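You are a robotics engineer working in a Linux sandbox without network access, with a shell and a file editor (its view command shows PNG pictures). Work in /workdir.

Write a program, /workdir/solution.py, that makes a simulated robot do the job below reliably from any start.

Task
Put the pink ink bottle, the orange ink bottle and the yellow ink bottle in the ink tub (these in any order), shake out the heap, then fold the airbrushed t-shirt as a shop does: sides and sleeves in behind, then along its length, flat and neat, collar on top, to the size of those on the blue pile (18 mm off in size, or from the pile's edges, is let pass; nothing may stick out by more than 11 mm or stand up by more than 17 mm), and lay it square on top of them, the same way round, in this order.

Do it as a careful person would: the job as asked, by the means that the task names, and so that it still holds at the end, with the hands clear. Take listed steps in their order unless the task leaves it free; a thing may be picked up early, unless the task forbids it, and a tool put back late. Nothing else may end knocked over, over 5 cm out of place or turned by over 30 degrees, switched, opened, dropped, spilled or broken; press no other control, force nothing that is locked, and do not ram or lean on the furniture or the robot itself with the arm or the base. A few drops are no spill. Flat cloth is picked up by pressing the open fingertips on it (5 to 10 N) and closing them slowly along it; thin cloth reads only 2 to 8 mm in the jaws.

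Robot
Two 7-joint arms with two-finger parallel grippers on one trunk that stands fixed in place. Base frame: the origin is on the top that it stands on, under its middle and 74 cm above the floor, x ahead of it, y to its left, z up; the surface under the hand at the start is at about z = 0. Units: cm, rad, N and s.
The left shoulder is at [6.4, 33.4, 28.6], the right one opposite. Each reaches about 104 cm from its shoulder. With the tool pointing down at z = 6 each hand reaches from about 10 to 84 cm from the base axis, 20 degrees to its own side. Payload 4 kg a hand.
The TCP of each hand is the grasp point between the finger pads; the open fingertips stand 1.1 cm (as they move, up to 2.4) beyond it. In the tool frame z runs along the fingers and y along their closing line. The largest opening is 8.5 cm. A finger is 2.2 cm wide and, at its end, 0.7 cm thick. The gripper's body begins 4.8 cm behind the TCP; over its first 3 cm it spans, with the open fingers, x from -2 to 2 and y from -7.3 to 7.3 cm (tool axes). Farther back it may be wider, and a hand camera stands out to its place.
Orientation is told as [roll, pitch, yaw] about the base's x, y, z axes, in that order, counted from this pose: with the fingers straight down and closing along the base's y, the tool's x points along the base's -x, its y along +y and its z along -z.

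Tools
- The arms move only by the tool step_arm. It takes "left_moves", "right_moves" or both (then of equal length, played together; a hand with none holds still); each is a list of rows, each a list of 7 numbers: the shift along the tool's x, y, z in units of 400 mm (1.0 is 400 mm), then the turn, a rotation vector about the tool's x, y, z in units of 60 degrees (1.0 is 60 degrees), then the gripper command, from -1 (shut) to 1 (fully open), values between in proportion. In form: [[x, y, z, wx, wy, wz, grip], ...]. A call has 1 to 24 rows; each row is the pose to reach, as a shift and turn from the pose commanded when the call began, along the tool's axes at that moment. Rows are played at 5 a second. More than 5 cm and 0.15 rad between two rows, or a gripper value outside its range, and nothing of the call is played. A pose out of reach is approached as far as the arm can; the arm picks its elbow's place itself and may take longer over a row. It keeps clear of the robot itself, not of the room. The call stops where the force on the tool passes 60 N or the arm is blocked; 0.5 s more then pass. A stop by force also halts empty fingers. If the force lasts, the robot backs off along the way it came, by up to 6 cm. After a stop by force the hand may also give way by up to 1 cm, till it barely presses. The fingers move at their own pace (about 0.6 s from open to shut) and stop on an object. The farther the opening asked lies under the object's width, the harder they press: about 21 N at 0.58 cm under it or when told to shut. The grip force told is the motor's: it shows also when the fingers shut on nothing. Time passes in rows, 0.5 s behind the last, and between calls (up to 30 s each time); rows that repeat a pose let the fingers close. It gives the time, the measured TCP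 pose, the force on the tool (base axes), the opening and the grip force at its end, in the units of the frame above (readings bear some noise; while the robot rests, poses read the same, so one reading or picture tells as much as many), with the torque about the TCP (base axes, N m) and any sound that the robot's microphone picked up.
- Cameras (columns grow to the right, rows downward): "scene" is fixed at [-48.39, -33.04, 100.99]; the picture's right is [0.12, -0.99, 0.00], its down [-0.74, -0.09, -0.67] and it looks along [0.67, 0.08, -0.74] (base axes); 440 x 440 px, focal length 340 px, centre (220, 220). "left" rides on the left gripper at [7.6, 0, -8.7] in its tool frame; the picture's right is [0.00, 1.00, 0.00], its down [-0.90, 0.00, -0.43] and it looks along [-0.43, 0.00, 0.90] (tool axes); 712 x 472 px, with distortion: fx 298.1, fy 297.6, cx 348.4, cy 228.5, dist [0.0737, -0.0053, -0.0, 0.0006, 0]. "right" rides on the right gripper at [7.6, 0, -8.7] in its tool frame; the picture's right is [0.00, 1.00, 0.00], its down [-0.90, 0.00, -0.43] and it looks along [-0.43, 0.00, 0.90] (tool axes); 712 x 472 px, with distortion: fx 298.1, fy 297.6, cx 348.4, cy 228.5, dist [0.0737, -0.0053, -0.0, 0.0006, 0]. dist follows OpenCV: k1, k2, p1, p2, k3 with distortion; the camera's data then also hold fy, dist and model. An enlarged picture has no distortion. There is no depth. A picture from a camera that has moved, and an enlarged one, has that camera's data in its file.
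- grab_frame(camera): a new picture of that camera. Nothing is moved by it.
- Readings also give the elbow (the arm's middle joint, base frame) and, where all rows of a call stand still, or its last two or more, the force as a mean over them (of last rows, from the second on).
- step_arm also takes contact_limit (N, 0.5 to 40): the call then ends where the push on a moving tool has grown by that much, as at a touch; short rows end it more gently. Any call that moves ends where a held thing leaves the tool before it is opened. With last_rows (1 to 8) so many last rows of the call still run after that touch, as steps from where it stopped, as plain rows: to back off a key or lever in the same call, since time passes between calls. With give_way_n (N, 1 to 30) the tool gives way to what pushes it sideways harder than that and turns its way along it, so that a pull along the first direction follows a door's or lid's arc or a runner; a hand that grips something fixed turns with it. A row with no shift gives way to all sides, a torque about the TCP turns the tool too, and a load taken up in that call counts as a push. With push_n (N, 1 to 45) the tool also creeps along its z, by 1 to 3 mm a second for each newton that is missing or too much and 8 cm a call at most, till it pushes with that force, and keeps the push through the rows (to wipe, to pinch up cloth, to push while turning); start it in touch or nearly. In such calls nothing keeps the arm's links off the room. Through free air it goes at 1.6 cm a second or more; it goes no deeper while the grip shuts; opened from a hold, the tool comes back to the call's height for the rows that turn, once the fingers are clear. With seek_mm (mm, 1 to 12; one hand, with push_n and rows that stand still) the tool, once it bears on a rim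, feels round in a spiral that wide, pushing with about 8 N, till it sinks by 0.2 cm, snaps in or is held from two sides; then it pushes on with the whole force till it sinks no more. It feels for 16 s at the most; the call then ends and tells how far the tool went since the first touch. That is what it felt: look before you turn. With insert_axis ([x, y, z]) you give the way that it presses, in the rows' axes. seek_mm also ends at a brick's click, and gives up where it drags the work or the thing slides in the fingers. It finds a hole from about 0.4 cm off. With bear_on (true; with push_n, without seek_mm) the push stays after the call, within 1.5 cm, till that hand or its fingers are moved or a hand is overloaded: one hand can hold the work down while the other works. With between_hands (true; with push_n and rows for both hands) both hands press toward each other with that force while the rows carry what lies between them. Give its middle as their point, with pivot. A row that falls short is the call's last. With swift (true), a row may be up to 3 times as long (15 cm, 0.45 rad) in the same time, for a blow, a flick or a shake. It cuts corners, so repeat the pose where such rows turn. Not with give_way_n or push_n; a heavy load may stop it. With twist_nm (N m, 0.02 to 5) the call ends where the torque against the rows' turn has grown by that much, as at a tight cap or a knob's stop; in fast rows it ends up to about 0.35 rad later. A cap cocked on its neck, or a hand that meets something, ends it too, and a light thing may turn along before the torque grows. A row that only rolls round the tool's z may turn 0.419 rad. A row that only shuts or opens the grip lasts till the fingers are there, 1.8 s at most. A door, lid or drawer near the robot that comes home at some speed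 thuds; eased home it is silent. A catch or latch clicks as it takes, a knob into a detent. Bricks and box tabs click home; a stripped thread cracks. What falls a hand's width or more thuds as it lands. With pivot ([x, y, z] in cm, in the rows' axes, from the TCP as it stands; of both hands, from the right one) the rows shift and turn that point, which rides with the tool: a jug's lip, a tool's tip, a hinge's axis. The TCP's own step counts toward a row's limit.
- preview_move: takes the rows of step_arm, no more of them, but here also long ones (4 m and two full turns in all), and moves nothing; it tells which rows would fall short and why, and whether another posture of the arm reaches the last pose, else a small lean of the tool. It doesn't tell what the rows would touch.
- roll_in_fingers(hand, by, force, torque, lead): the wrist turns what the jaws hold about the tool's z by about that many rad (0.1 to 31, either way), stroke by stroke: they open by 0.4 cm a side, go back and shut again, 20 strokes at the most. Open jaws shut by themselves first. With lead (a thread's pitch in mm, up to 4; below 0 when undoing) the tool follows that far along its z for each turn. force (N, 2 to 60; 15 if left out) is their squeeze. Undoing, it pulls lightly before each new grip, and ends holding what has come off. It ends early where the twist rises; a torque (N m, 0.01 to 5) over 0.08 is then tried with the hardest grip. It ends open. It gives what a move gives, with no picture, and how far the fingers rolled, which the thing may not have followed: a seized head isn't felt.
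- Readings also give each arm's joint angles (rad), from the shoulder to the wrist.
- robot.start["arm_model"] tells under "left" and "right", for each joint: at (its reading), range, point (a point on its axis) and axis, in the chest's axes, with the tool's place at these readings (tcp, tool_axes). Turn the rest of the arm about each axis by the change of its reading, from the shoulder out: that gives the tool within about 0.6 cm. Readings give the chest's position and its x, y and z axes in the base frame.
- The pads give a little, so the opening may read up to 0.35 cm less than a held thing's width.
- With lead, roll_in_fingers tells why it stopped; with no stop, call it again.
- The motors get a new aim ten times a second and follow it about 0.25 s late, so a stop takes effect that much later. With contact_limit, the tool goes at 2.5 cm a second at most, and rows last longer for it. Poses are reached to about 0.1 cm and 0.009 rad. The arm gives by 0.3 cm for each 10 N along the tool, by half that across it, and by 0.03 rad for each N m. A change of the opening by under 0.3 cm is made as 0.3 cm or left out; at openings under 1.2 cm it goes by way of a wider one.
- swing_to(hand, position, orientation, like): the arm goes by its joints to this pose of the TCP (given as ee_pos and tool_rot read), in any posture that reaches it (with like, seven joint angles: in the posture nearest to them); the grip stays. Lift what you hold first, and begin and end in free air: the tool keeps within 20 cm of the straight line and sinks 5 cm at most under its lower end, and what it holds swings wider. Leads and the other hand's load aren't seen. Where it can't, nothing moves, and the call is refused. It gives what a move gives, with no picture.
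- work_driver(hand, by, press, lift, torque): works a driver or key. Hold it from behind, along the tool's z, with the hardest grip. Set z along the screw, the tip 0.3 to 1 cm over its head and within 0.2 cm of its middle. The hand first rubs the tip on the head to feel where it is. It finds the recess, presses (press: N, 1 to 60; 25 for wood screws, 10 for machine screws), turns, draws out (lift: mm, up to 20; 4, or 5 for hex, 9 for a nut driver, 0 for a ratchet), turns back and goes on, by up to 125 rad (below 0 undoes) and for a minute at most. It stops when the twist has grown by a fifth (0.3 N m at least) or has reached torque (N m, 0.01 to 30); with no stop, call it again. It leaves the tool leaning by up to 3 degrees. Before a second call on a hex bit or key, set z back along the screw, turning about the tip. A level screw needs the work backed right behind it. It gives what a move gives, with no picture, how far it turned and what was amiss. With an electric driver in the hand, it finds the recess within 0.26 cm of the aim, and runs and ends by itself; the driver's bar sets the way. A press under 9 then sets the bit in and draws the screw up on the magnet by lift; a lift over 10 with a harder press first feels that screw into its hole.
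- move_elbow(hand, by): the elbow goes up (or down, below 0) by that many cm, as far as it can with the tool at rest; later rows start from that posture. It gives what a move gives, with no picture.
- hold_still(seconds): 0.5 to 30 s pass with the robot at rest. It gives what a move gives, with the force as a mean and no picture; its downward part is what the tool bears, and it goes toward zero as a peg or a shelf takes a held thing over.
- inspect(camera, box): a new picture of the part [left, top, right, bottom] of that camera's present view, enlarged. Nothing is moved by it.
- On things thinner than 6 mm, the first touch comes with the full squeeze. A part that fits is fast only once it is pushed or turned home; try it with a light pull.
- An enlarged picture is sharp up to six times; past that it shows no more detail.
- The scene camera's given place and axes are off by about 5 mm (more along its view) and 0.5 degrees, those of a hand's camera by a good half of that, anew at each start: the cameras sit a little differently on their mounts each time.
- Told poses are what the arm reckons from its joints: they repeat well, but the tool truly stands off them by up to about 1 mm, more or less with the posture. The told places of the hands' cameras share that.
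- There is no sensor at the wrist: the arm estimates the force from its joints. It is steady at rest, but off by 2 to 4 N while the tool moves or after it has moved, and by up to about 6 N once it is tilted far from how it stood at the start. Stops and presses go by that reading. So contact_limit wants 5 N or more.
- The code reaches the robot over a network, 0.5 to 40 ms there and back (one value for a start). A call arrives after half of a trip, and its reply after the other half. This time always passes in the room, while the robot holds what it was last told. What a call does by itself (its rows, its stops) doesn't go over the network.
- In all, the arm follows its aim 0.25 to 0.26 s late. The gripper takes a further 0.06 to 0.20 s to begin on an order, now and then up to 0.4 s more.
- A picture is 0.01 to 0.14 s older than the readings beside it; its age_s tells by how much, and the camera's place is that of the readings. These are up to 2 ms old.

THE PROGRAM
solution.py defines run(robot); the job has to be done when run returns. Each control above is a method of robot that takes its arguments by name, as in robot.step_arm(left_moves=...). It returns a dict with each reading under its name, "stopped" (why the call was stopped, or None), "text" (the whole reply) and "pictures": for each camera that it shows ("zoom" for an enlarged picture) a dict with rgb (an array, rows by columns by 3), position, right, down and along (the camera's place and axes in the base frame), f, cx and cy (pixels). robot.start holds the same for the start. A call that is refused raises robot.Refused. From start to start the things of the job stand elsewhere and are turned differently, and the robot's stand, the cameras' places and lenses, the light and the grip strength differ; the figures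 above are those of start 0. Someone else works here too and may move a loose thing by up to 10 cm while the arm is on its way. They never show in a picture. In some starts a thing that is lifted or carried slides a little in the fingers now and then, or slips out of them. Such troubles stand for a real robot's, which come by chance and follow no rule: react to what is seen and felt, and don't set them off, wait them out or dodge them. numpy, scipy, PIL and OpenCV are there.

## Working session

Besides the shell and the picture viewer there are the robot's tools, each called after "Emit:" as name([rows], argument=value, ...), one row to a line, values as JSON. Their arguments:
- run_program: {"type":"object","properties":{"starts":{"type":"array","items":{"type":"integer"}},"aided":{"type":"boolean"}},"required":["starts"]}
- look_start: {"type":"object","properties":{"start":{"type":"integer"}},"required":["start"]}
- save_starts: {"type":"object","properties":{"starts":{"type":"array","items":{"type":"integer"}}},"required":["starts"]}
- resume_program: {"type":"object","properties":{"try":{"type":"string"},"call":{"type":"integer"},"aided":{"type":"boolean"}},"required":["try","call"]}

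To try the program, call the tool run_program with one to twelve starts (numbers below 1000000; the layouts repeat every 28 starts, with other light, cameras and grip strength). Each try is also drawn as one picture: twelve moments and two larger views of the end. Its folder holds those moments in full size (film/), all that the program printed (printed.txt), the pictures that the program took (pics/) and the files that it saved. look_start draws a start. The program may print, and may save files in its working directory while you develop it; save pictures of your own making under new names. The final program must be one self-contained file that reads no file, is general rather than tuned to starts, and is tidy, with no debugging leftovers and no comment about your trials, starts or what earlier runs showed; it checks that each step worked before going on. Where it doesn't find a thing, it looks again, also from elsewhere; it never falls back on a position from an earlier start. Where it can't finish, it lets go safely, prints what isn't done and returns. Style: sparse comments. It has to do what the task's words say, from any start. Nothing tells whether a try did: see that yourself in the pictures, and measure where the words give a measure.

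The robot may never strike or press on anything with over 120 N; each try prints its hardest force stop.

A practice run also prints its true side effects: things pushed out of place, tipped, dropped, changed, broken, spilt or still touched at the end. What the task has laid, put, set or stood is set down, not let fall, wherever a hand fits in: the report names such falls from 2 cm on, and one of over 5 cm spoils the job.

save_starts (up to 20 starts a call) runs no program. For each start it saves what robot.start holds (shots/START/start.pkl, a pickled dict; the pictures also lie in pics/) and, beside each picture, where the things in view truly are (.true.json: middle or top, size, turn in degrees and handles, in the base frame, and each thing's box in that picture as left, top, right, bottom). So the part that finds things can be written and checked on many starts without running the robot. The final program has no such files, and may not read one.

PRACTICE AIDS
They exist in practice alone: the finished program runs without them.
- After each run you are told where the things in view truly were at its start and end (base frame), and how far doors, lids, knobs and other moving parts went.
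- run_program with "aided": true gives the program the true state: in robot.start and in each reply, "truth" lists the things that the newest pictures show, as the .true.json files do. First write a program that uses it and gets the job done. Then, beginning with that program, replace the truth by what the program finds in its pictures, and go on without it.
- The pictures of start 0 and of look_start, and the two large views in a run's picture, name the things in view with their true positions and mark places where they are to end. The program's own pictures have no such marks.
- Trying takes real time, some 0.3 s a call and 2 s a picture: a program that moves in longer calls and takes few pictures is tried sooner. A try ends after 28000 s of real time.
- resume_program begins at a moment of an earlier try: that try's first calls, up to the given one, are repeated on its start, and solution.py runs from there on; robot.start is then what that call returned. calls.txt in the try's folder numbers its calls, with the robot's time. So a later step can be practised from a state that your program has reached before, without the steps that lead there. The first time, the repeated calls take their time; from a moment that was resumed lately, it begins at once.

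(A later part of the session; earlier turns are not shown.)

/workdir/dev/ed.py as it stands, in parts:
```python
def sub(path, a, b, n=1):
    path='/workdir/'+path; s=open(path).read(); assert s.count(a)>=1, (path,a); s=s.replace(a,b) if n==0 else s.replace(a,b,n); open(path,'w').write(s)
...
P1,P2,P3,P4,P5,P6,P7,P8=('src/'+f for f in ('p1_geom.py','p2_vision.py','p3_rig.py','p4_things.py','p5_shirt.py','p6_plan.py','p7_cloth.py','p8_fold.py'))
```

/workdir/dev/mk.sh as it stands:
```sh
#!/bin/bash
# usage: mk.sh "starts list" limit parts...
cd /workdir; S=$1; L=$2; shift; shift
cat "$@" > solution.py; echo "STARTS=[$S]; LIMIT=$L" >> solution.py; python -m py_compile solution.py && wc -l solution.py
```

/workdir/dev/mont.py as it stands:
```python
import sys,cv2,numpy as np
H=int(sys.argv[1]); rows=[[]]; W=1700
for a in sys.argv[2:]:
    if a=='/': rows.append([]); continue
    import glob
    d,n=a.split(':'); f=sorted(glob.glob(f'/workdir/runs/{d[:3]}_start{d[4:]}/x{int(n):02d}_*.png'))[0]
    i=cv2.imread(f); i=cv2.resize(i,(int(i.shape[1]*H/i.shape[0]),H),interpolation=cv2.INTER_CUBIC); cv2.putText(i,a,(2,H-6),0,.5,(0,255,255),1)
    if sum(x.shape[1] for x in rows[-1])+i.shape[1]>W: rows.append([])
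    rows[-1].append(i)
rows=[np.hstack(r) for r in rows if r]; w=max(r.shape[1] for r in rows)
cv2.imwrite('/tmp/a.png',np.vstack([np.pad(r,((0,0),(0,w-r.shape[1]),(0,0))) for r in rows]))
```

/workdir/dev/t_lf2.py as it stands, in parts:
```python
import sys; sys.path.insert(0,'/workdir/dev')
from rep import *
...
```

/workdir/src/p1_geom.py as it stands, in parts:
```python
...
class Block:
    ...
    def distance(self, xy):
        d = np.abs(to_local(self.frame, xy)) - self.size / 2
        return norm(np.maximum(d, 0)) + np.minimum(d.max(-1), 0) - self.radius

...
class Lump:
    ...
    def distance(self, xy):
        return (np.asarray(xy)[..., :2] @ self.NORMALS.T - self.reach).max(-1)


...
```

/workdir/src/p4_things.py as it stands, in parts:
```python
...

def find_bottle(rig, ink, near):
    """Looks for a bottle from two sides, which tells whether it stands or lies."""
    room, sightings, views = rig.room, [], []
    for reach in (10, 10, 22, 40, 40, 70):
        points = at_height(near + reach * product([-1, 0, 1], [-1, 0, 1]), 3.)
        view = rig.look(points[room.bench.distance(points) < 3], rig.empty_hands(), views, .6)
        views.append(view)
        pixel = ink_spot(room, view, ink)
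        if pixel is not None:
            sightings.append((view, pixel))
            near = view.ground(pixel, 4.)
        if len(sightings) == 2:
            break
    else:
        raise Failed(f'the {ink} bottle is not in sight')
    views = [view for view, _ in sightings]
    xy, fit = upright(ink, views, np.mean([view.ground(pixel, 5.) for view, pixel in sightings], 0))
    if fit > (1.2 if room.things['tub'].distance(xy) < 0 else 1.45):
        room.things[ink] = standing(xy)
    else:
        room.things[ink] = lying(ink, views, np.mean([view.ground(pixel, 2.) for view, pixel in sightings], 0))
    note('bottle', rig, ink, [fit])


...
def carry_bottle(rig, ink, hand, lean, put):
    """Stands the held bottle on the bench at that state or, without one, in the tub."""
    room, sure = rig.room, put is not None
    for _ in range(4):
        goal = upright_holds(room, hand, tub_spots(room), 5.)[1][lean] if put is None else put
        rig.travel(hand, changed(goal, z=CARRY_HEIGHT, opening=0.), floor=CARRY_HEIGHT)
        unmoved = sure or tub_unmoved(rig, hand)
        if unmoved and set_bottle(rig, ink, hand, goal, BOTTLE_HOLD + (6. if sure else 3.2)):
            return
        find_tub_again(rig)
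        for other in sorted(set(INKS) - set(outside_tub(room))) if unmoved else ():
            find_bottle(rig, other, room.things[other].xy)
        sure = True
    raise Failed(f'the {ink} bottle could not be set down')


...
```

```bash
cd /workdir; cat > /tmp/e.py <<'E'
import sys; sys.path.insert(0,'/workdir/dev')
from ed import *
sub(P4,'def find_bottle(rig, ink, near):','def find_bottle(rig, ink, near, doubtful=False):')
sub(P4,"if fit > (1.2 if room.things['tub'].distance(xy) < 0 else 1.45):","if fit > (1.2 if room.things['tub'].distance(xy) < 0 and not doubtful else 1.45):")
sub(P4,"find_bottle(rig, other, room.things[other].xy)","find_bottle(rig, other, room.things[other].xy, True)")
E
python3 /tmp/e.py; python3 dev/mont.py 280 $(for i in $(seq 2 19); do echo 031.41:$i; done) ; sed -n '/^class Shaker/,$p' src/p7_cloth.py | tail -n +12
```

```text
    def corner_at(self, point, within):
        """The corner of the outline that stands for a corner of the pattern."""
        place = to_world(self.match.frame, point)
        tip = min(self.shirt.tips(), key=lambda tip: norm(tip[0] - place) + 15 * tip[2], default=None)
        if tip is None or norm(tip[0] - place) > within:
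            raise Failed('that corner does not show')
        return tip

    def corner_holds(self, tips):
        points = [point + 2 * inward for point, inward, _ in tips]
        if min(self.room.free(point) for point in points) < .5:
            return []
        return grips(self.room, points, [angle(inward) + np.pi / 2 for _, inward, _ in tips], .8, 4.)

    def plan_line(self, holds, drop=58.):
        def later(frames, _):
            return self.homeward(frames, self.reach.of_pair(frames, [[0, 0], [8 - drop, 0]]))

        return plan_lay(self.rig, self.reach, holds, drop, LINE * [drop / 58, 1, 1], later)

    def line_lay(self, tips):
        """Hangs the shirt from one of these corners, shakes it and draws it out in a line."""
        for tip in tips:
            try:
                lay = self.plan_line(self.corner_holds([tip]), 58. if self.shirt.area > 400 else 52.)
            except Failed:
                continue
            self.take(lay, feel=self.shirt.area < 620)
            self.lay_down(lay, shake=True)
            self.look_behind(lay, LINE)
            return [lay.frame[:2]]
        raise Failed('no corner of the shirt can be taken')

    def plan_chord(self, *tips):
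        slack = norm(tips[0][0] - tips[1][0]) - 3
        span = min(slack + 6, LONGEST_CHORD)
        drop, half = 38. if span > 48 else 46., span / 2 + 2
        half_print = ((1, half, 0), (1, half / 2, 0), (-.3 * drop, .8 * half, 1), (-.6 * drop, 17, 1), (-.9 * drop, 9, 3))
        footprint = np.array([[x, side * y, give] for x, y, give in half_print for side in (-1, 0, 1)])

        def later(frames, _):
            ease = [self.reach.of_pair(frames, [[0, side * half], [-32, -side * 6]]) for side in (-1, 1)]
            return self.homeward(frames, np.mean(ease, 0))

        lay = plan_lay(self.rig, self.reach, self.corner_holds(tips), drop, footprint, later, span, (1, -1))
        return lay.score, 'chord', lay, footprint, min(slack + 16, LONGEST_CHORD)

    def landmark(self, name, side):
        """Where the outline shows a hem corner, a sleeve's tip or a shoulder, and the pattern's point that is held there."""
        match = self.match
        if name != 'shoulder':
            corner, inset = (HEM_CORNER, [1.4, -1.4]) if name == 'hem' else (SLEEVE_TIP, [-.2, -2.])
            return self.corner_at(corner * [1, side], 12.), (corner + inset) * [1, side]
        inward = heading(match.frame[2] - side * 2.85)
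        edge = self.shirt.edge(to_world(match.frame, SHOULDER_SEAM * [1, side]) + 4 * inward, -inward, 7.)
        if edge is None or match.near([46, 11 * side], 5) < .5:
            raise Failed('that shoulder does not show')
        return (edge, inward, .5), (SHOULDER_SEAM + [-2., -.6]) * [1, side]

    def plan_edge(self, history, kind, *ends):
        """A lay by the two ends of one of the shirt's edges, that ends with the print up if it can."""
        tips, held = zip(*(self.landmark(*end) for end in ends))
        fit = [self.match.near(point, 7) for point in held]
        if kind == 'hem' and min(fit) < .45:
            raise Failed('the hem does not show')
        frame, span = lay_frame(*held), norm(held[0] - held[1])
        footprint, upward = footprint_of(frame, 4.), 1 if self.match.print_seen > 2 else -1

        def later(frames, mirror):
            options = []
            for hand, side in itertools.product(HANDS, (1, -1)):
                ease = self.reach.of_pair(frames, to_local(frame, fold_line(-side)) * [1, mirror],
                                          mirror * (np.pi / 2 - frame[2]), hands=[hand])
                further = mirror != upward or side not in (ends[0][1], ends[1][1])
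                options.append(np.minimum(ease, np.minimum(self.prospects[hand, side * mirror], 5) - 5 * further))
            return self.homeward(frames, np.maximum(np.max(options, 0), -6))

        lay = plan_lay(self.rig, self.reach, self.corner_holds(tips), -footprint[:, 0].min(), footprint, later, span, (1, -1), neat=True)
        if lay.score < -18:
            raise Failed('there is no room for that')
        turned_over = self.match.score > 80 and min(fit) < .35  # such an edge has to hang free to unroll
        worth = EDGE_WORTH[kind] + 5 * sum(fit) - 10 * turned_over - 8 * history[-3:].count(kind)
        return lay.score + worth, kind, lay, footprint, span + .5

    def plan_spread(self, held, history):
        """The two-handed lay that opens the shirt further, or None; held is where the hands last let go."""
        tips = self.shirt.tips()
        patience = 12 if self.match.score > 80 else 6
        if not history or not tips or len(history) >= patience and 'line' not in history[-patience:]:
            return None
        if self.match.score > 56:
            plan = best_of(self.plan_edge, [(history, *edge) for edge in EDGES])
            if plan:
                return plan
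        near, pairs = [min(tips, key=lambda tip: norm(tip[0] - end) + 15 * tip[2]) for end in held], []
        if len(held) == 2 and self.shirt.area > 650 and history[-3:] != ['chord'] * 3:
            across = perp(unit(held[0] - held[1]))
            apex = max(tips, key=lambda tip: abs((tip[0] - held[0]) @ across) - 20 * tip[2])
            if abs((apex[0] - held[0]) @ across) > 16:
                pairs = [(tip, apex) for tip in near if norm(tip[0] - apex[0]) > 24]
        if len(held) == 1:
            far = max(tips, key=lambda tip: norm(tip[0] - held[0]) - 25 * tip[2])
            pairs = [(near[0], far)] if norm(far[0] - near[0][0]) > 43 else []
        return best_of(self.plan_chord, pairs[-1:]) or best_of(self.plan_chord, pairs[:-1])

    def open_further(self, held, history):
        """Does one lay; returns where the hands let go."""
        plan = self.plan_spread(held, history)
        if plan is None:
            tips = self.shirt.tips()
            if len(held) == 1:
                tips.sort(key=lambda tip: 25 * tip[2] - norm(tip[0] - held[0]))
            else:
                tips.sort(key=lambda tip: tip[2] + .2 * np.random.random())
            kind, held = 'line', self.line_lay(tips)
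        else:
            _, kind, lay, footprint, span = plan
            note('lay', kind, lay.score, lay.frame, lay.way[0], span, lay.starts)
            self.take(lay)
            self.lay_down(lay, shake=True, span=span)
            held = [self.rig.aim[hand][:2].copy() for hand in lay.starts]
            self.look_behind(lay, footprint)
        history.append(kind)
        note('did', kind)
        return held

    def free_hands(self):
        """After a mishap: lays down what is still held and opens the hands; returns where the shirt may be."""
        rig = self.rig
        holding = [hand for hand in HANDS if rig.aim[hand][6] < 1 and rig.width(hand) > .12]
        near = [self.shirt.outline[::6]] + [rig.aim[hand][:2] + 15 * heading(np.arange(6)) for hand in HANDS if rig.aim[hand][6] < 1]
        for hand in HANDS:
            if hand not in holding and (rig.aim[hand][6] < OPEN or rig.aim[hand][2] < 10):
                rig.let_go(hand)
        if len(holding) == 2 and rig.aim['left'][2] > 12:
            rig.let_go(holding.pop(), rig.aim['right'][2])
        if len(holding) == 1 and rig.aim[holding[0]][2] > 12:
            try:
                lay = self.plan_line([(0., {holding[0]: rig.aim[holding[0]]})])
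                self.clear_way(holding[0], lay.rows[holding[0]], lay.drop)
                self.lay_down(lay)
                near, holding = [to_world(lay.frame, LINE[:, :2])], []
            except Failed:
                pass
        for hand in holding:
            if rig.aim[hand][2] > 12:
                self.draw_in(hand)
            near.append(rig.aim[hand][:2] + 15 * heading(np.arange(6)))
            rig.let_go(hand)
        return np.vstack(near)

    def draw_in(self, hand):
        """Takes a hand with hanging cloth to over a free part of the bench."""
        rig, spots, now = self.rig, self.reach.spots, self.rig.aim[hand]
        ease = np.minimum(self.reach.of(hand, spots), self.reach.of(hand, spots, now[2]))
        score = np.minimum(self.reach.free(spots), 16) + 3 * np.minimum(ease, 3) - .1 * norm(spots - now[:2])
        keys = with_leans(self.room, {hand: np.linspace(now, changed(now, spots[score.argmax()] - now[:2]), 5)}, (0,))
        try:
            self.clear_way(hand, keys[hand], now[2])
            rig.glide(rig.script(hand).to(keys))
        except Failed as trouble:
            print('Laying the shirt down where it is:', trouble)Traceback (most recent call last):
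  File "/workdir/dev/mont.py", line 6, in <module>
    d,n=a.split(':'); f=sorted(glob.glob(f'/workdir/runs/{d[:3]}_start{d[4:]}/x{int(n):02d}_*.png'))[0]
                        ~~~~~~~~~~~~~~~~~~~~~~~~~~~~~~~~~~~~~~~~~~~~~~~~~~~~~~~~~~~~~~~~~~~~~~~~~~~~^^^
IndexError: list index out of range
```

View /tmp/a.png

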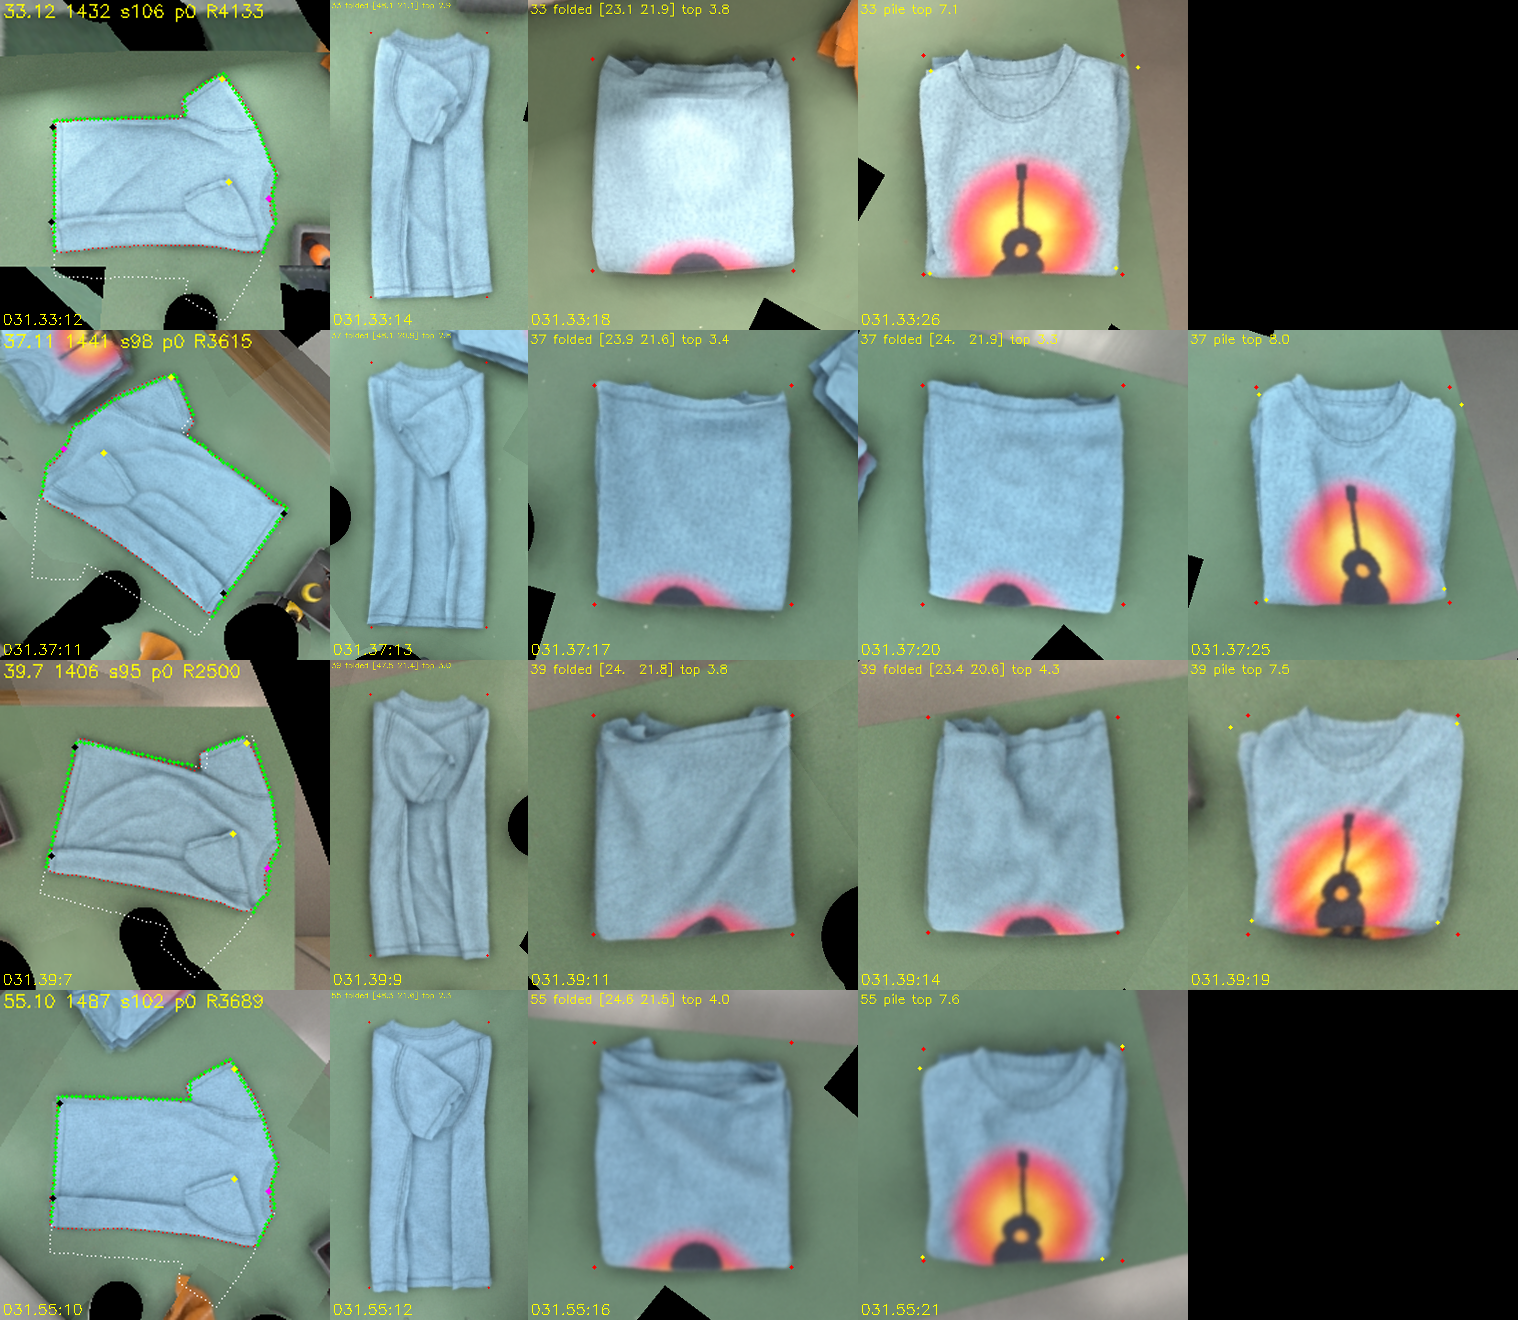

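```bash
cd /workdir; ls; ls dev src; wc -l src/*; cat dev/b.sh; cat dev/e17.py
```

```text
__pycache__
dev
pics
rooms
runs
shots
solution.py
src
start0
dev:
b.sh
base0.py
col.py
draw.py
e1.py
e10.py
e11.py
e12.py
e13.py
e14.py
e15.py
e16.py
e17.py
e18.py
e2.py
e3.py
e4.py
e5.py
e6.py
e7.py
e8.py
e9.py
ed.py
fake.py
folds.py
h0.py
h0_old.py
k0.py
kin0.py
lib.py
load.txt
looks.py
m.py
maps.png
maps.py
mast.py
mk.sh
mont.py
off.py
rep.py
sheet.py
sheet0.png
sheet1.png
sheet2.png
show.py
stereo.py
sub.py
t.png
t2.png
t_a.py
t_all.py
t_b.py
t_b0.py
t_b1.py
t_bench.py
t_bot.py
t_bot2.py
t_c.py
t_cal.py
t_cal2.py
t_cl.py
t_d.py
t_e8.py
t_e8b.py
t_feas.py
t_fold.py
t_follow.py
t_hue.py
t_ik.py
t_lf.py
t_lf2.py
t_map.py
t_open.py
t_or.py
t_ov.py
t_ov2.py
t_pipe.py
t_plan.py
t_q.py
t_sh.py
t_th0.py
t_th1.py
t_th2.py
t_wp.py
t_x.py
t_y.py
t_z.py
t_z2.py
tab.py
tile.py
tr.py
u.py
xlog.py

src:
p1_geom.py
p2_vision.py
p3_rig.py
p4_things.py
p5_shirt.py
p6_plan.py
p7_cloth.py
p8_fold.py
p9_run.py
   346 src/p1_geom.py
   245 src/p2_vision.py
   342 src/p3_rig.py
   358 src/p4_things.py
   162 src/p5_shirt.py
   391 src/p6_plan.py
   365 src/p7_cloth.py
   590 src/p8_fold.py
    25 src/p9_run.py
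  2824 total
#!/bin/bash
cd /workdir; dev/mk.sh "$1" $2 src/p[1-9]*.py dev/xlog.py dev/draw.py dev/h0.py ${3:-dev/e5.py}
_run = run
run = guarded(_run)
```

```bash
cd /workdir; cat src/p8*.py
```

```text
# ---------------------------------------------------------------- folding

LENGTH = HALF_SHIRT[:, 0].max()
STROKE = 3.
HOOKING_LEAN = .55  # a finger that leans farther forward drags the edge along that it should stroke over
PACKET_HEIGHT = 2.9
FOLD_HOLD = 6.5  # this far from the middle, a pinch at the packet's fold also bears the side flaps
CREASE_FRAME, CREASE_DROP = lay_frame(*fold_line(1)), 38.
CREASE_FOOTPRINT = footprint_of(CREASE_FRAME, 0.)


class Folder(Shaker):
    """Folds the open shirt face down into a packet, and turns that over onto the pile."""

    def __init__(self, rig):
        super().__init__(rig)
        self.pile_hand = max(HANDS, key=lambda hand: self.reach.of(hand, self.room.things['pile'].corners()).min())
        self.home = self.reach.kept_free = self.see_pile()
        self.width, self.lays_left = self.home.size[1], 40
        self.plan_ahead()

    def fold_and_stack(self):
        """Does the shirt's part of the job, starting again from the shaking if a fold goes wrong."""
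        for _ in range(8):
            try:
                if self.shirt is None:
                    self.look(self.heap.xy + 17 * heading(np.arange(8) * np.pi / 4), 2.)
                else:
                    self.look(self.free_hands())
                strip = self.fold_sides(self.shake_out(['mishap'] if self.shirt.area > .55 * PATTERN.area else []))
                return self.stack(self.fold_length(strip))
            except Failed as trouble:
                print('Starting the fold again:', trouble)
                self.lays_left -= 2
        raise GiveUp('the shirt could not be folded')

    def plan_ahead(self):
        """Chooses where the pile is to stand for the last lay, by how well everything before that can be done."""
        plans, rates = [], [-np.inf]
        for score, *work in self.work_places()[:5]:
            rates.append(min(self.work_back(*work), 5))
            plans.append((score + rates[-1], work))
            note('work place', plans[-1][0], score, work[0].frame, work[1])
            if rates[-1] > 3 or rates[-1] > -8 and abs(rates[-1] - rates[-2]) < .5:
                break
        score, best = max(plans, key=lambda plan: plan[0], default=(-99, None))
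        if score < -40:
            raise GiveUp('there is no room to fold the shirt and lay it on the pile')
        if best != work:
            self.work_back(*best)

    def work_back(self, work, hand_order):
        """Finds the routes for the packet and the strip, and rates the first folds; returns the score of the best."""
        self.work, self.hand_order = work, hand_order
        packet, strip = (Block([0, 0, 0], [length, self.width], 3.) for length in (LENGTH / 2, LENGTH))
        self.packet_routes = self.routes(packet, [[0, 0]], self.rate_packet_places, self.plan_onto_pile)
        self.strip_routes = self.routes(strip, [[-16, 0], [16, 0]], self.rate_strip_places, self.plan_length_fold)
        return self.rate_first_folds() + 2 * min(4 - self.packet_routes.cost[:-1].min(), 0)

    def routes(self, block, spots, rate, plan):
        frames, fit = places(self.reach, at_height(block.rim(), 0.))
        ease = rate(frames) + np.minimum(fit - 2, 0)
        plans = {i: best_of(plan, [(block.at(frames[i]), False)]) for i in distinct(frames, ease, 24, 11.)}
        goals = [(frames[i], min(plan[0], ease[i] + 4)) for i, plan in plans.items() if plan]
        note('goals', [(goal.round(1).tolist(), float(round(score, 1))) for goal, score in goals])
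        return Routes(self.reach, frames, fit, spots, goals)

    def bring(self, block, routes, plan):
        """Slides the folded shirt until the next step is easy; returns it and the plan for that step."""
        for moves in range(7):
            here = best_of(plan, [[block]])
            note('bring', plan.__name__, block.frame, here and here[0], routes.entry(block.frame, 200)[0])
            if here and here[0] > min(1., routes.entry(block.frame, 200)[0] - 1) - moves:
                return block, here[1:]
            note('tick')
            try:
                keys = routes.leg(block.frame)
                note('leg', {hand: k[-1] for hand, k in keys.items()}, {hand: k[0] for hand, k in keys.items()})
                self.slide(keys, 7.5, self.check_unmoved)
                frame = self.slid_to(block.frame, keys)
            except Missed:
                frame = block.frame
            except Failed:
                if here:
                    return block, here[1:]
                raise
            block = self.see_folded(frame, LENGTH if block.size[0] > .7 * LENGTH else LENGTH / 2)
        raise Failed('the shirt could not be slid into reach')

    # ---- the sides

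    def rate_creased(self, frames, side):
        """How well the other side could be folded in, and the rest done, after a lay by a fold line to these frames."""
        shirts = shifted(frames, to_local(CREASE_FRAME, [0, -1.5]) * [1, side], -side * CREASE_FRAME[2])
        ease = self.reach.of_pair(shirts, np.array([[1.8, -16], [35.7, -25]]) * [1, side], np.pi / 2,
                                  np.array([[1.8, -4], [35.7, 6]]) * [1, side])
        return np.minimum(ease, self.strip_routes.entry(shifted(shirts, [LENGTH / 2, 0]))[0] + 4)

    def rate_first_folds(self):
        """Notes the ease of the best first fold for each hand at the hem and each side, and the good ones' places."""
        scores, good = {(hand, side): -40. for hand in HANDS for side in (1, -1)}, []
        for side in (1, -1):
            for hands, _, frames, _, score in lay_places(self.reach, (HANDS, HANDS[::-1]), CREASE_DROP, CREASE_FOOTPRINT,
                                               self.rate_creased, 41.6, side, 1.5, True):
                scores[hands[0], side] = max(scores[hands[0], side], score.max())
                good.append(at_height(frames[score.argmax()], score.max()))
        note('first folds', {k: round(v, 1) for k, v in scores.items()})
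        best = max(scores.values())
        self.prospects = {key: 6 + .6 * (score - best) for key, score in scores.items()}
        self.good_places = [xy for *xy, score in good if score > best - 5]
        return best

    def plan_crease(self, holds, side):
        """A lay by the two ends of a fold line, to where the other side can be folded in."""
        span = norm(np.subtract(*holds[0][1].values())[:2]) if holds else 0.
        return plan_lay(self.rig, self.reach, holds, CREASE_DROP, CREASE_FOOTPRINT, self.rate_creased, span, (side,), 1.5, True)

    def plan_first_fold(self, side, least):
        match = self.match
        if not (match.score > 88 and match.print_seen > 12 and self.shirt.area > .8 * PATTERN.area and match.flat_side(side)):
            raise Failed('the shirt is not open yet')
        along, line = heading(match.frame[2]), to_world(match.frame, fold_line(side))
        points = [self.edge(line[0] + 5 * along, -along) + 2 * along, self.edge(line[1] - 5 * along, along) - 2.4 * along]
        hands = [hand for hand in HANDS if self.prospects[hand, -side] > least]
        lay = self.plan_crease(grips(self.room, points, [match.frame[2] + np.pi / 2] * 2, .2, 4., hands), -side)
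        return lay.score + 8 * match.near(SLEEVE_TIP * [1, side], 9), lay

    def shake_out(self, history):
        """Opens the shirt till it can be folded; returns the plan for the first fold."""
        held = []
        for count in range(self.lays_left):
            plan = history and best_of(self.plan_first_fold, [(side, min(0, 14 - 2 * count)) for side in (1, -1)])
            if plan:
                return plan[1]
            note('tick')
            self.lays_left -= 1
            try:
                held = self.open_further(held, history)
            except Failed as trouble:
                print('Looking at the shirt again:', trouble)
                self.look(self.free_hands())
                held = held if isinstance(trouble, Missed) else []
                history += [] if isinstance(trouble, Missed) else ['mishap']
        raise GiveUp('the shirt could not be shaken out')

    def edge(self, start, direction):
        point = self.shirt.edge(start, direction, 20)
        if point is None:
            raise Failed('the shirt is out of shape')
        return point

    def edge_line(self, frame, side, length):
        """The straight line y = a x + b, in the frame, along the shirt's long edge on that side."""
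        edge = [self.shirt.edge(to_world(frame, [x, 0.]), side * perp(heading(frame[2])), 20) for x in np.arange(3, length - 5, 1.)]
        edge = [point for point in edge if point is not None]
        if len(edge) < 8:
            raise Failed('the shirt is out of shape')
        return np.polyfit(*to_local(frame, edge).T, 1)

    def edge_holds(self, edges, inward, opening, slack=.25, thick=0., hands=HANDS):
        """Holds with one finger on the bench beside each of these edge points, and the other on the cloth."""
        points = [edge + (opening / 2 - .7) * inward for edge in edges]
        return grips(self.room, points, [angle(inward)] * 2, slack, opening, hands, thick)

    def lay_creased(self, lay, **how):
        """Hangs the shirt from a fold line and lays it face down, that side and sleeve on its back."""
        note('crease lay', lay.score, lay.frame, lay.way[0], lay.starts)
        self.take(lay, **how)
        self.lay_down(lay, shake=True)
        self.look_behind(lay, CREASE_FOOTPRINT)

    def creased_side(self):
        """The side that has been folded in, the line along its crease, and whether the rest lies flat."""
        match = self.match
        if match.score < 68 or match.print_seen > 12:
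            raise Failed('the first fold went wrong')
        side = min((1, -1), key=lambda side: match.near([16, 17.4 * side], 8))
        slope, offset = self.edge_line(match.frame, side, LENGTH)
        off = side * (offset + slope * np.array([2., 44.])) - self.width / 2
        note('crease', side, off, match.flat_side(-side), match.near([48, 0], 7), match.near([0, 0], 9), match.stray)
        if np.abs(off).max() > 2.6:
            raise Failed('the first fold is crooked')
        flat = match.flat_side(-side) and match.near([48, 0], 7) > .55 and match.near([0, 0], 9) > .6 and match.stray < 10
        return side, np.array([*to_world(match.frame, [0, offset]), match.frame[2] + np.arctan(slope)]), flat

    def lay_again(self, side, crease):
        """Hangs the shirt from the ends of its crease and lays it anew."""
        outward = side * perp(heading(crease[2]))
        edges = [self.edge(to_world(crease, [x, -5 * side]), outward) for x in (2.2, 43.)]
        self.lay_creased(self.plan_crease(self.edge_holds(edges, -outward, 4., thick=.2), side), toward=-outward)

    def plan_turn_over(self, holds, creases, inward, peak, rests):
        """The score, holds and keys that carry an edge over a crease (a point on it for each hand, and the way across it)."""
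        options, turns = [], np.linspace(0, np.pi, 7)[1:]
        for score, starts in holds:
            keys = {}
            for (hand, s), crease, rest in zip(starts.items(), creases, rests):
                shut = changed(closed_to(s, 0., inward), (0, 0, 1.3))
                radius = (crease - tips_of(shut)) @ inward
                keys[hand] = k = np.repeat(shut[None], len(turns) + 2, 0)
                k[1:, :2] += np.r_[radius * (1 - np.cos(turns)), 2 * radius + STROKE + 2][:, None] * inward
                k[1:, 2] = tip_length(0.) + rest + np.r_[peak * max(radius, 4.) * np.sin(turns), .3]
            keys = with_leans(self.room, keys, (0,), shun=inward)
            margin = self.rig.margin(subdivide(keys)).min()
            hooking = max(max(k[-2, 4:6] @ inward for k in keys.values()) - HOOKING_LEAN, 0)
            if margin > -.3:
                options.append((score + 2 * min(margin - 2, 0) - 15 * hooking, starts, keys, inward))
        if not options:
            raise Failed('the hands cannot make that fold')
        return max(options, key=lambda option: option[0])

    def turn_over(self, starts, keys, inward):
        note('turn over', starts, {hand: k[-2] for hand, k in keys.items()})
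        self.approach(starts)
        self.pinch(starts, inward)
        self.rig.glide(self.rig.script(*starts).to({hand: k[1:-1] for hand, k in keys.items()}, 2.7))
        self.release(starts, inward, STROKE, [hand for hand, k in keys.items() if k[-2, 4:6] @ inward > HOOKING_LEAN])

    def plan_side_fold(self, side, crease):
        along, inward = heading(crease[2]), side * perp(heading(crease[2]))
        hem = self.edge(to_world(self.match.frame, [6, -side * 13]), -along)
        tip = self.corner_at(SLEEVE_TIP * [1, -side], 8.)[0]
        edges = [self.edge(point, -inward) for point in (hem + 1.8 * along, tip - 1.3 * along + 5 * inward)]
        creases = [crease[:2] - (self.width + more) * inward for more in (-1.2, .5)]  # the hem is to hide under the shoulders
        return self.plan_turn_over(self.edge_holds(edges, inward, 3.6), creases, inward, .7, (1.1, 2.3))

    def fold_sides(self, lay):
        """Folds both sides and sleeves in behind; returns the strip."""
        self.lay_creased(lay)
        for tries in range(4, -1, -1):
            side, crease, flat = self.creased_side()
            plan = flat and best_of(self.plan_side_fold, [(side, crease)])
            note('tick')
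            try:
                if plan and (plan[0] > -2 or tries < 3):
                    self.turn_over(*plan[1:])
                    return self.see_folded(shifted(crease, [LENGTH / 2, -side * self.width / 2]), LENGTH)
                if tries:
                    self.lay_again(side, crease)
            except Missed as trouble:
                print('Looking at the shirt again:', trouble)
                self.look(self.free_hands())
        raise Failed('the sides could not be folded in')

    def see_folded(self, frame, length):
        """Finds the strip or the packet that lies about there, as a block that points to its collar."""
        packet = length < .7 * LENGTH
        self.look(to_world(frame, product(np.array([-1, 0, 1]) * (length / 2 + 4), [-14, 14])), 1.5 if packet else .8)
        box = block_round(self.shirt.outline, 0.)
        frame = np.array([*box.xy, frame[2] + wrap(4 * (box.frame[2] - frame[2])) / 4])
        frame = shifted(frame, [-length / 2, 0])
        sides = np.array([self.edge_line(frame, side, length) for side in (1, -1)])
        slope, offset = sides.mean(0)
        frame = shifted(frame, [0, offset], np.arctan(slope))
        local = to_local(frame, self.shirt.outline)
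        inner = local[np.abs(local[:, 1]) < 8, 0]
        foot, collar = np.median(inner[inner < length / 2]), np.percentile(inner[inner > length / 2], 85)
        block = Block(shifted(frame, [(foot + collar) / 2, 0]), [collar - foot, (sides[0] - sides[1]) @ [length / 2, 1]], 3.)
        note('measured', self, block, block.frame, block.size, 'taper', (sides[0] - sides[1])[0] * length, 'out', block.distance(self.shirt.outline).max())
< truncated lines 261-335 >
... .5 * min(self.plan_pile_slide(pile, goal.frame)[0] - 3, 0) + .5 * self.plan_pushes(goal, pile.frame, [1.5])[0]
        lay = self.stacking_lay({}, goal, 0.)
        self.room.things['pile'] = goal
        for hands in (HANDS, HANDS[::-1]):
            ready = {}
            for hand, side in zip(hands, (1, -1)):
                xy = to_world(lay.frame, [lay.way[0, 0], FOLD_HOLD * side])
                yaw = azimuth(hand, xy) + wrap(lay.frame[2] + side * np.pi / 2 - azimuth(hand, xy))
                ready[hand] = state(xy, lay.way[0, 1], yaw, opening=0.)[None]
            ready = {hand: k[0] for hand, k in with_leans(self.room, ready, ()).items()}
            options.append((score + lay.rate_descent(self.rig, lay.descent_keys(self.room, ready)), goal, hands))
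        self.room.things['pile'] = pile
        return max(options, key=lambda option: option[0])

    def work_places(self):
        """Where the pile could stand for both hands to reach over it: (score, pile, the hands at its -y and +y)."""
        pile = self.room.things['pile']
        frames = np.vstack([pile.frame] + [at_height(self.reach.spots, pile.frame[2] + turn) for turn in (-.3, -.15, 0, .15, .3)])
        distance = norm(frames[:, :2] - pile.xy)
        fit = self.room.free(to_world(frames[:, None], pile.rim()), ignore=('pile',)).min(1)
        score = np.minimum(fit - 4, 0) - 99 * (fit < 2) - .04 * distance - 3 * np.abs(frames[:, 2] - pile.frame[2]) - 1.5
        score[0] = 0.
        ease = np.minimum(self.reach.of_pair(frames, [[-12, 8], [-12, -8]], None, [[14, 8], [14, -8]]), 5)
        for i in np.flatnonzero(score + ease > -10)[1:]:
            gaps = self.pile_gaps(pile, frames[i])[1]
            score[i] -= 99 * (gaps.min() < min(gaps[0], 1.5))
        plans = [best_of(self.rate_work_place, [(pile.at(frames[i]), score[i])]) for i in [0, *distinct(frames, score + ease, 20, 6.)]]
        return sorted((plan for plan in plans if plan and plan[0] > -40), key=lambda plan: -plan[0])

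    def pile_gaps(self, pile, goal):
        """The frames of the pile on its straight way to a goal, and the room round it in each."""
        frames = np.linspace(pile.frame, [*goal[:2], pile.frame[2] + wrap(goal[2] - pile.frame[2])], 7)
        return frames, self.room.free(to_world(frames[:, None], pile.rim()), ignore=('pile',)).min(1)

    def plan_pile_slide(self, pile, goal):
        frames, gaps = self.pile_gaps(pile, goal)
        score, keys = plan_slide(self.room, frames, [[0, 0]], pile.height + .4, ('pile',))
        if gaps.min() < min(gaps[0], 1.5) or score < -20:
            raise Failed('the pile cannot be slid there')
        return score, keys

    def plan_push(self, pile, shift):
        """The score and the keys of the hand that best pushes the pile that far by the foot of one of its sides."""
        way, gaps = unit(shift), self.pile_gaps(pile, pile.frame + [*shift, 0])[1]
        if gaps.min() < min(gaps[[0, -1]].min(), 1.) - .3 or gaps[-1] < -3:
            return -99., None
        facing = np.abs(to_local([0, 0, pile.frame[2]], way))
        first, last = facing @ pile.size / 2 + 3.5, pile.size[facing.argmax()] / 2 + 1.1
        tips, tip, options = np.linspace(pile.xy - first * way, pile.xy + shift - last * way, 6), tip_length(OPEN), []
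        flip, tilt = product([0, np.pi], [.04, .16, .28, .4]).T[..., None]
        ignore = [name for name in self.room.things if name.startswith(('pile', 'rag'))]
        for hand in HANDS:
            yaw = azimuth(hand, tips[3]) + wrap(angle(way) + flip - azimuth(hand, tips[3]))
            keys = state(tips - tip * np.sin(tilt)[..., None] * way, .2 + tip * np.cos(tilt) + .9 * np.sin(tilt), yaw, tilt[..., None] * way)
            margin = self.room.margin(hand, np.hstack([keys, changed(keys[:, [0, -1]], (0, 0, 9))]), ignore=ignore).min(1)
            margin = np.minimum(margin, self.room.margin(hand, keys[:, 0], ignore=('pile',)) + 3)
            score = np.minimum(margin - 3, 0) - 99 * (margin < 0) - 30 * (tilt[:, 0] - .14) ** 2
            options.append((score.max(), {hand: keys[score.argmax()]}))
        return max(options, key=lambda option: option[0])

    def plan_pushes(self, pile, goal, shortfalls):
        """The best way back, or nearly, by pushes along the goal's axes: its score, and its first push's shift and keys."""
        way, axes = -to_local(goal, pile.xy), np.array([heading(goal[2]), perp(heading(goal[2]))])
        shorts = [[0, 0]] + [short * np.array(share) for short in shortfalls for share in ([1, 0], [0, 1], [.7, .7])]
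        for short, shares in itertools.product(shorts, (product([1], [1]), product([.7, .4], [1, .5]))):
            parts, options = (way - np.clip(way, np.negative(short), short))[:, None] * axes, []
            for (one, two), (a, b) in itertools.product((parts, parts[::-1]), shares):
                legs = [leg for leg in (a * one, b * two, (1 - a) * one, (1 - b) * two) if norm(leg) > 1.4]
                if not legs:
                    return -2 * norm(short), None, None
                plans = [self.plan_push(pile.at(pile.frame + [*sum(legs[:i], np.zeros(2)), 0]), leg) for i, leg in enumerate(legs)]
                score = min(score for score, _ in plans) - .5 * len(legs) + .01 * norm(legs[0]) - 2 * norm(short)
                options.append((score, legs[0], plans[0][1]))
            if max(score for score, _, _ in options) > -40:
                return max(options, key=lambda option: option[0])
        raise Failed('the pile cannot be pushed back')

    def rate_packet_places(self, frames):
        """How well a packet could be taken by its fold from there, to be laid on the pile."""
        ease = self.reach.of_pair(frames, [[-10, 8], [-10, -8]], 0., hands=self.hand_order[:1])
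        turn = np.abs(wrap(frames[:, 2] + np.pi - self.work.frame[2]))
        ease = np.min([ease, self.off_lane(frames), 2 * self.reach.free(to_world(frames, [-13.5, 0]))], 0)
        return np.minimum(ease, 5) - 5 * np.maximum(turn - 1.6, 0) - .5 * turn - .02 * norm(frames[:, :2] - self.work.xy)

    def lane(self):
        """The pile's way to the work place."""
        return Lump(np.vstack([self.home.corners(), self.work.corners()]), 0.)

    def off_lane(self, frames):
        return self.lane().distance(to_world(frames[..., None, :], self.home.rim())).min(-1)

    def plan_onto_pile(self, packet, seen=True, pile=None):
        """A lay by the fold that turns the packet over onto the pile at the work place."""
        if pile is None and self.off_lane(packet.frame) < 1:
            raise Failed('the shirt lies in the way of the pile')
        edges, along = self.end_edges(packet, -1, FOLD_HOLD, seen), heading(packet.frame[2])
        options, old, pile = [], self.room.things['pile'], pile or self.work
        self.room.things['pile'] = pile
        for score, starts in self.edge_holds(edges, along, 5.2, .2, 1., self.hand_order[:1]):
            ends = {hand: to_world(pile.frame, [0, side * FOLD_HOLD]) for hand, side in zip(starts, (-1, 1))}
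            lay = self.stacking_lay(starts, pile, turn_between(starts, ends))
            options.append((score + lay.work_out(self.rig), lay))
        self.room.things['pile'] = old
        if not options or max(score for score, _ in options) < -40:
            raise Failed('the shirt cannot be brought to the pile')
        return max(options, key=lambda option: option[0])

    def check_pile_unmoved(self, hand):
        pile = self.room.things['pile']
        view, rim = self.rig.view(hand), at_height(to_world(pile.frame, .6 * pile.rim()), pile.height)
        if (view.sees(rim) & (view.sample(view.bench(), rim) > .5)).any():
            raise Missed('the pile has been moved')

    def slide_pile(self, goal):
        """Draws the bare pile to a place by its top."""
        pile = self.see_pile()
        for _ in range(5):
            if norm(pile.xy - goal.xy) < 2.5:
                break
            try:
                keys = self.plan_pile_slide(pile, goal.frame)[1]
                self.slide(keys, 12., self.check_pile_unmoved)
                self.room.things['pile'] = pile.at(self.slid_to(pile.frame, keys))
            except Missed as trouble:
                print('Looking at the pile again:', trouble)
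            pile = self.see_pile()
        return pile

    def push_pile(self, pile, shift, keys):
        (hand, rows), = keys.items()
        note('push', shift, hand, rows[0])
        self.approach({hand: rows[0]})
        self.clear_way(hand, rows, 0.)
        self.rig.skim(self.rig.script(hand).to({hand: changed(rows[0], (0, 0, 2))}).to(keys, 1.6), ('pile',))
        self.room.things['pile'] = pile.at(pile.frame + [*shift + self.rig.aim[hand][:2] - rows[-1, :2], 0])
        self.rig.play(self.rig.script(hand).by(-2.5 * unit(shift)).by((0, 0, 10)))

    def return_pile(self):
        """Pushes the pile, with the shirt on it, back to where it stood."""
        for tries in range(9, -1, -1):
            pile = self.see_pile(PILE_HEIGHT + PACKET_HEIGHT)
            if norm(pile.xy - self.home.xy) < (1.8 if tries > 4 else 3.8):
                return
            try:
                _, shift, keys = self.plan_pushes(pile, self.home.frame, [1.5, 2.7, 3.9])
                if keys is None:
                    return
                self.push_pile(pile, shift, keys)
            except Failed as trouble:
                print('Looking at the pile again:', trouble)
                self.free_hands()
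        raise GiveUp('the pile is not back in its place')

    def lay_on_pile(self, packet, pile):
        """Takes the packet by its fold, through all its layers, and draws it onto the pile."""
        for least in (.62, .62, .45, .12):
            score, lay = self.plan_onto_pile(packet, True, pile)
            note('onto', score, lay.frame, lay.turn, lay.drop, lay.starts)
            try:
                self.take(lay, toward=heading(packet.frame[2]), press=.2, least=least)
                note('pinched', self)
                return self.lay_down(lay)
            except Missed as trouble:
                print('Looking at the shirt again:', trouble)
                self.free_hands()
                packet = self.see_folded(packet.frame, LENGTH / 2)
        raise Failed('the folded shirt could not be picked up')

    def see_top(self, pile):
        """The shirt on the pile as a block, and whether it lies there neatly, the right way round."""
        self.room.things['pile'] = Block(pile.frame, pile.size, pile.height + PACKET_HEIGHT)
        views = self.view_pile()
        top, match = find_pile(views, pile.xy, PILE_HEIGHT + PACKET_HEIGHT)
        self.shirt = Shirt(Room(self.room.bench, self.room.walls), views, pile.xy, top.height - 1.6)
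        note('pile', self, top, match, views)
        note('top', to_local(pile.frame, top.xy), wrap(top.frame[2] - pile.frame[2]), top.size - pile.size, top.distance(self.shirt.outline).max())
        return top, match > .4 and abs(wrap(top.frame[2] - pile.frame[2])) < .5 and norm(top.xy - pile.xy) < 7

    def square_up(self, pile):
        """Slides the shirt on the pile, by its worst-placed side, till their edges agree; says whether it lies neatly."""
        spots = np.array([[-7., 0], [7, 0], [0, 5], [0, -5]])
        for tries in range(3, -1, -1):
            top, on_pile = self.see_top(pile)
            off = norm(top.corners() - top.at(pile.frame).corners()).max()
            if not on_pile or off < 1.3 or not tries:
                break
            moves = to_world(pile.frame, spots) - to_world(top.frame, spots)
            worst = norm(moves).argmax()
            start, move = shifted(top.frame, spots[worst]), np.r_[moves[worst], wrap(pile.frame[2] - top.frame[2])]
            slack = np.r_[unit(moves[worst]), 0.]
            frames = start + np.array([0 * move, move + 1.1 * slack, move + .5 * slack])
            score, keys = plan_slide(self.room, frames, [[0, 0]], top.height - .8, ('pile',))
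            if score < -20:
                break
            note('nudge', spots[worst], move)
            self.slide(keys, 7.5, self.check_pile_unmoved)
        return on_pile and off < 2.6 and np.abs(top.size - pile.size - .7).max() < 2 and top.distance(self.shirt.outline).max() < 1.6

    def lift_off(self, pile):
        """Takes the shirt off the pile by a corner, and draws it out on the bench."""
        self.see_top(pile)
        self.room.things['pile'] = pile
        for point, inward, _ in self.shirt.tips() * 2:
            point = point + 3.5 * inward
            holds = grips(self.room, [point], [angle(inward) + np.pi / 2], .8, 4., ignore=('pile',))
            rise = (0, 0, pile.height * (pile.distance(point) < 2))
            try:
                lay = self.plan_line([(score, {hand: changed(s, rise) for hand, s in starts.items()}) for score, starts in holds])
                self.take(lay, feel=True)
            except Failed:
                continue
            self.lay_down(lay, shake=True)
            return self.look_behind(lay, LINE)
        raise GiveUp('the shirt lies untidily on the pile')

    def clear_pile(self, pile):
        """After a bad lay: takes the shirt off the pile and out of its way, and the pile back."""
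        self.reach.kept_free = self.lane()
        self.room.things['pile'] = Block(pile.frame, pile.size, pile.height + PACKET_HEIGHT)
        for _ in range(4):
            try:
                try:
                    self.look(self.free_hands())
                    aside = self.shirt.area > 220
                except Failed:
                    aside = False
                if aside and self.lane().distance(self.shirt.outline).min() > 1:
                    break
                self.line_lay(self.shirt.tips()) if aside else self.lift_off(pile)
            except Failed as trouble:
                print('Looking at the shirt again:', trouble)
        self.slide_pile(self.home)
        self.reach.kept_free = self.home

    def stack(self, packet):
        """Turns the packet over onto the pile; says whether it lies there neatly."""
        if norm(self.see_pile().xy - self.home.xy) > 3:
            self.home = self.reach.kept_free = self.room.things['pile']
            self.plan_ahead()
        packet, _ = self.bring(packet, self.packet_routes, self.plan_onto_pile)
        note('checkpoint staged', packet.frame)
        pile = self.slide_pile(self.work)
        note('checkpoint pile brought', pile.frame, packet.frame, self.home.frame, self.hand_order)
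        try:
            self.reach.kept_free = self.lane()
            self.lay_on_pile(packet, pile)
            note('checkpoint laid')
            neat = self.square_up(pile)
            if self.lays_left > 14 and not neat:
                raise Failed('the shirt does not lie neatly on the pile')
        except Failed:
            self.clear_pile(pile)
            raise
        note('checkpoint squared')
        self.return_pile()
        return neat
```

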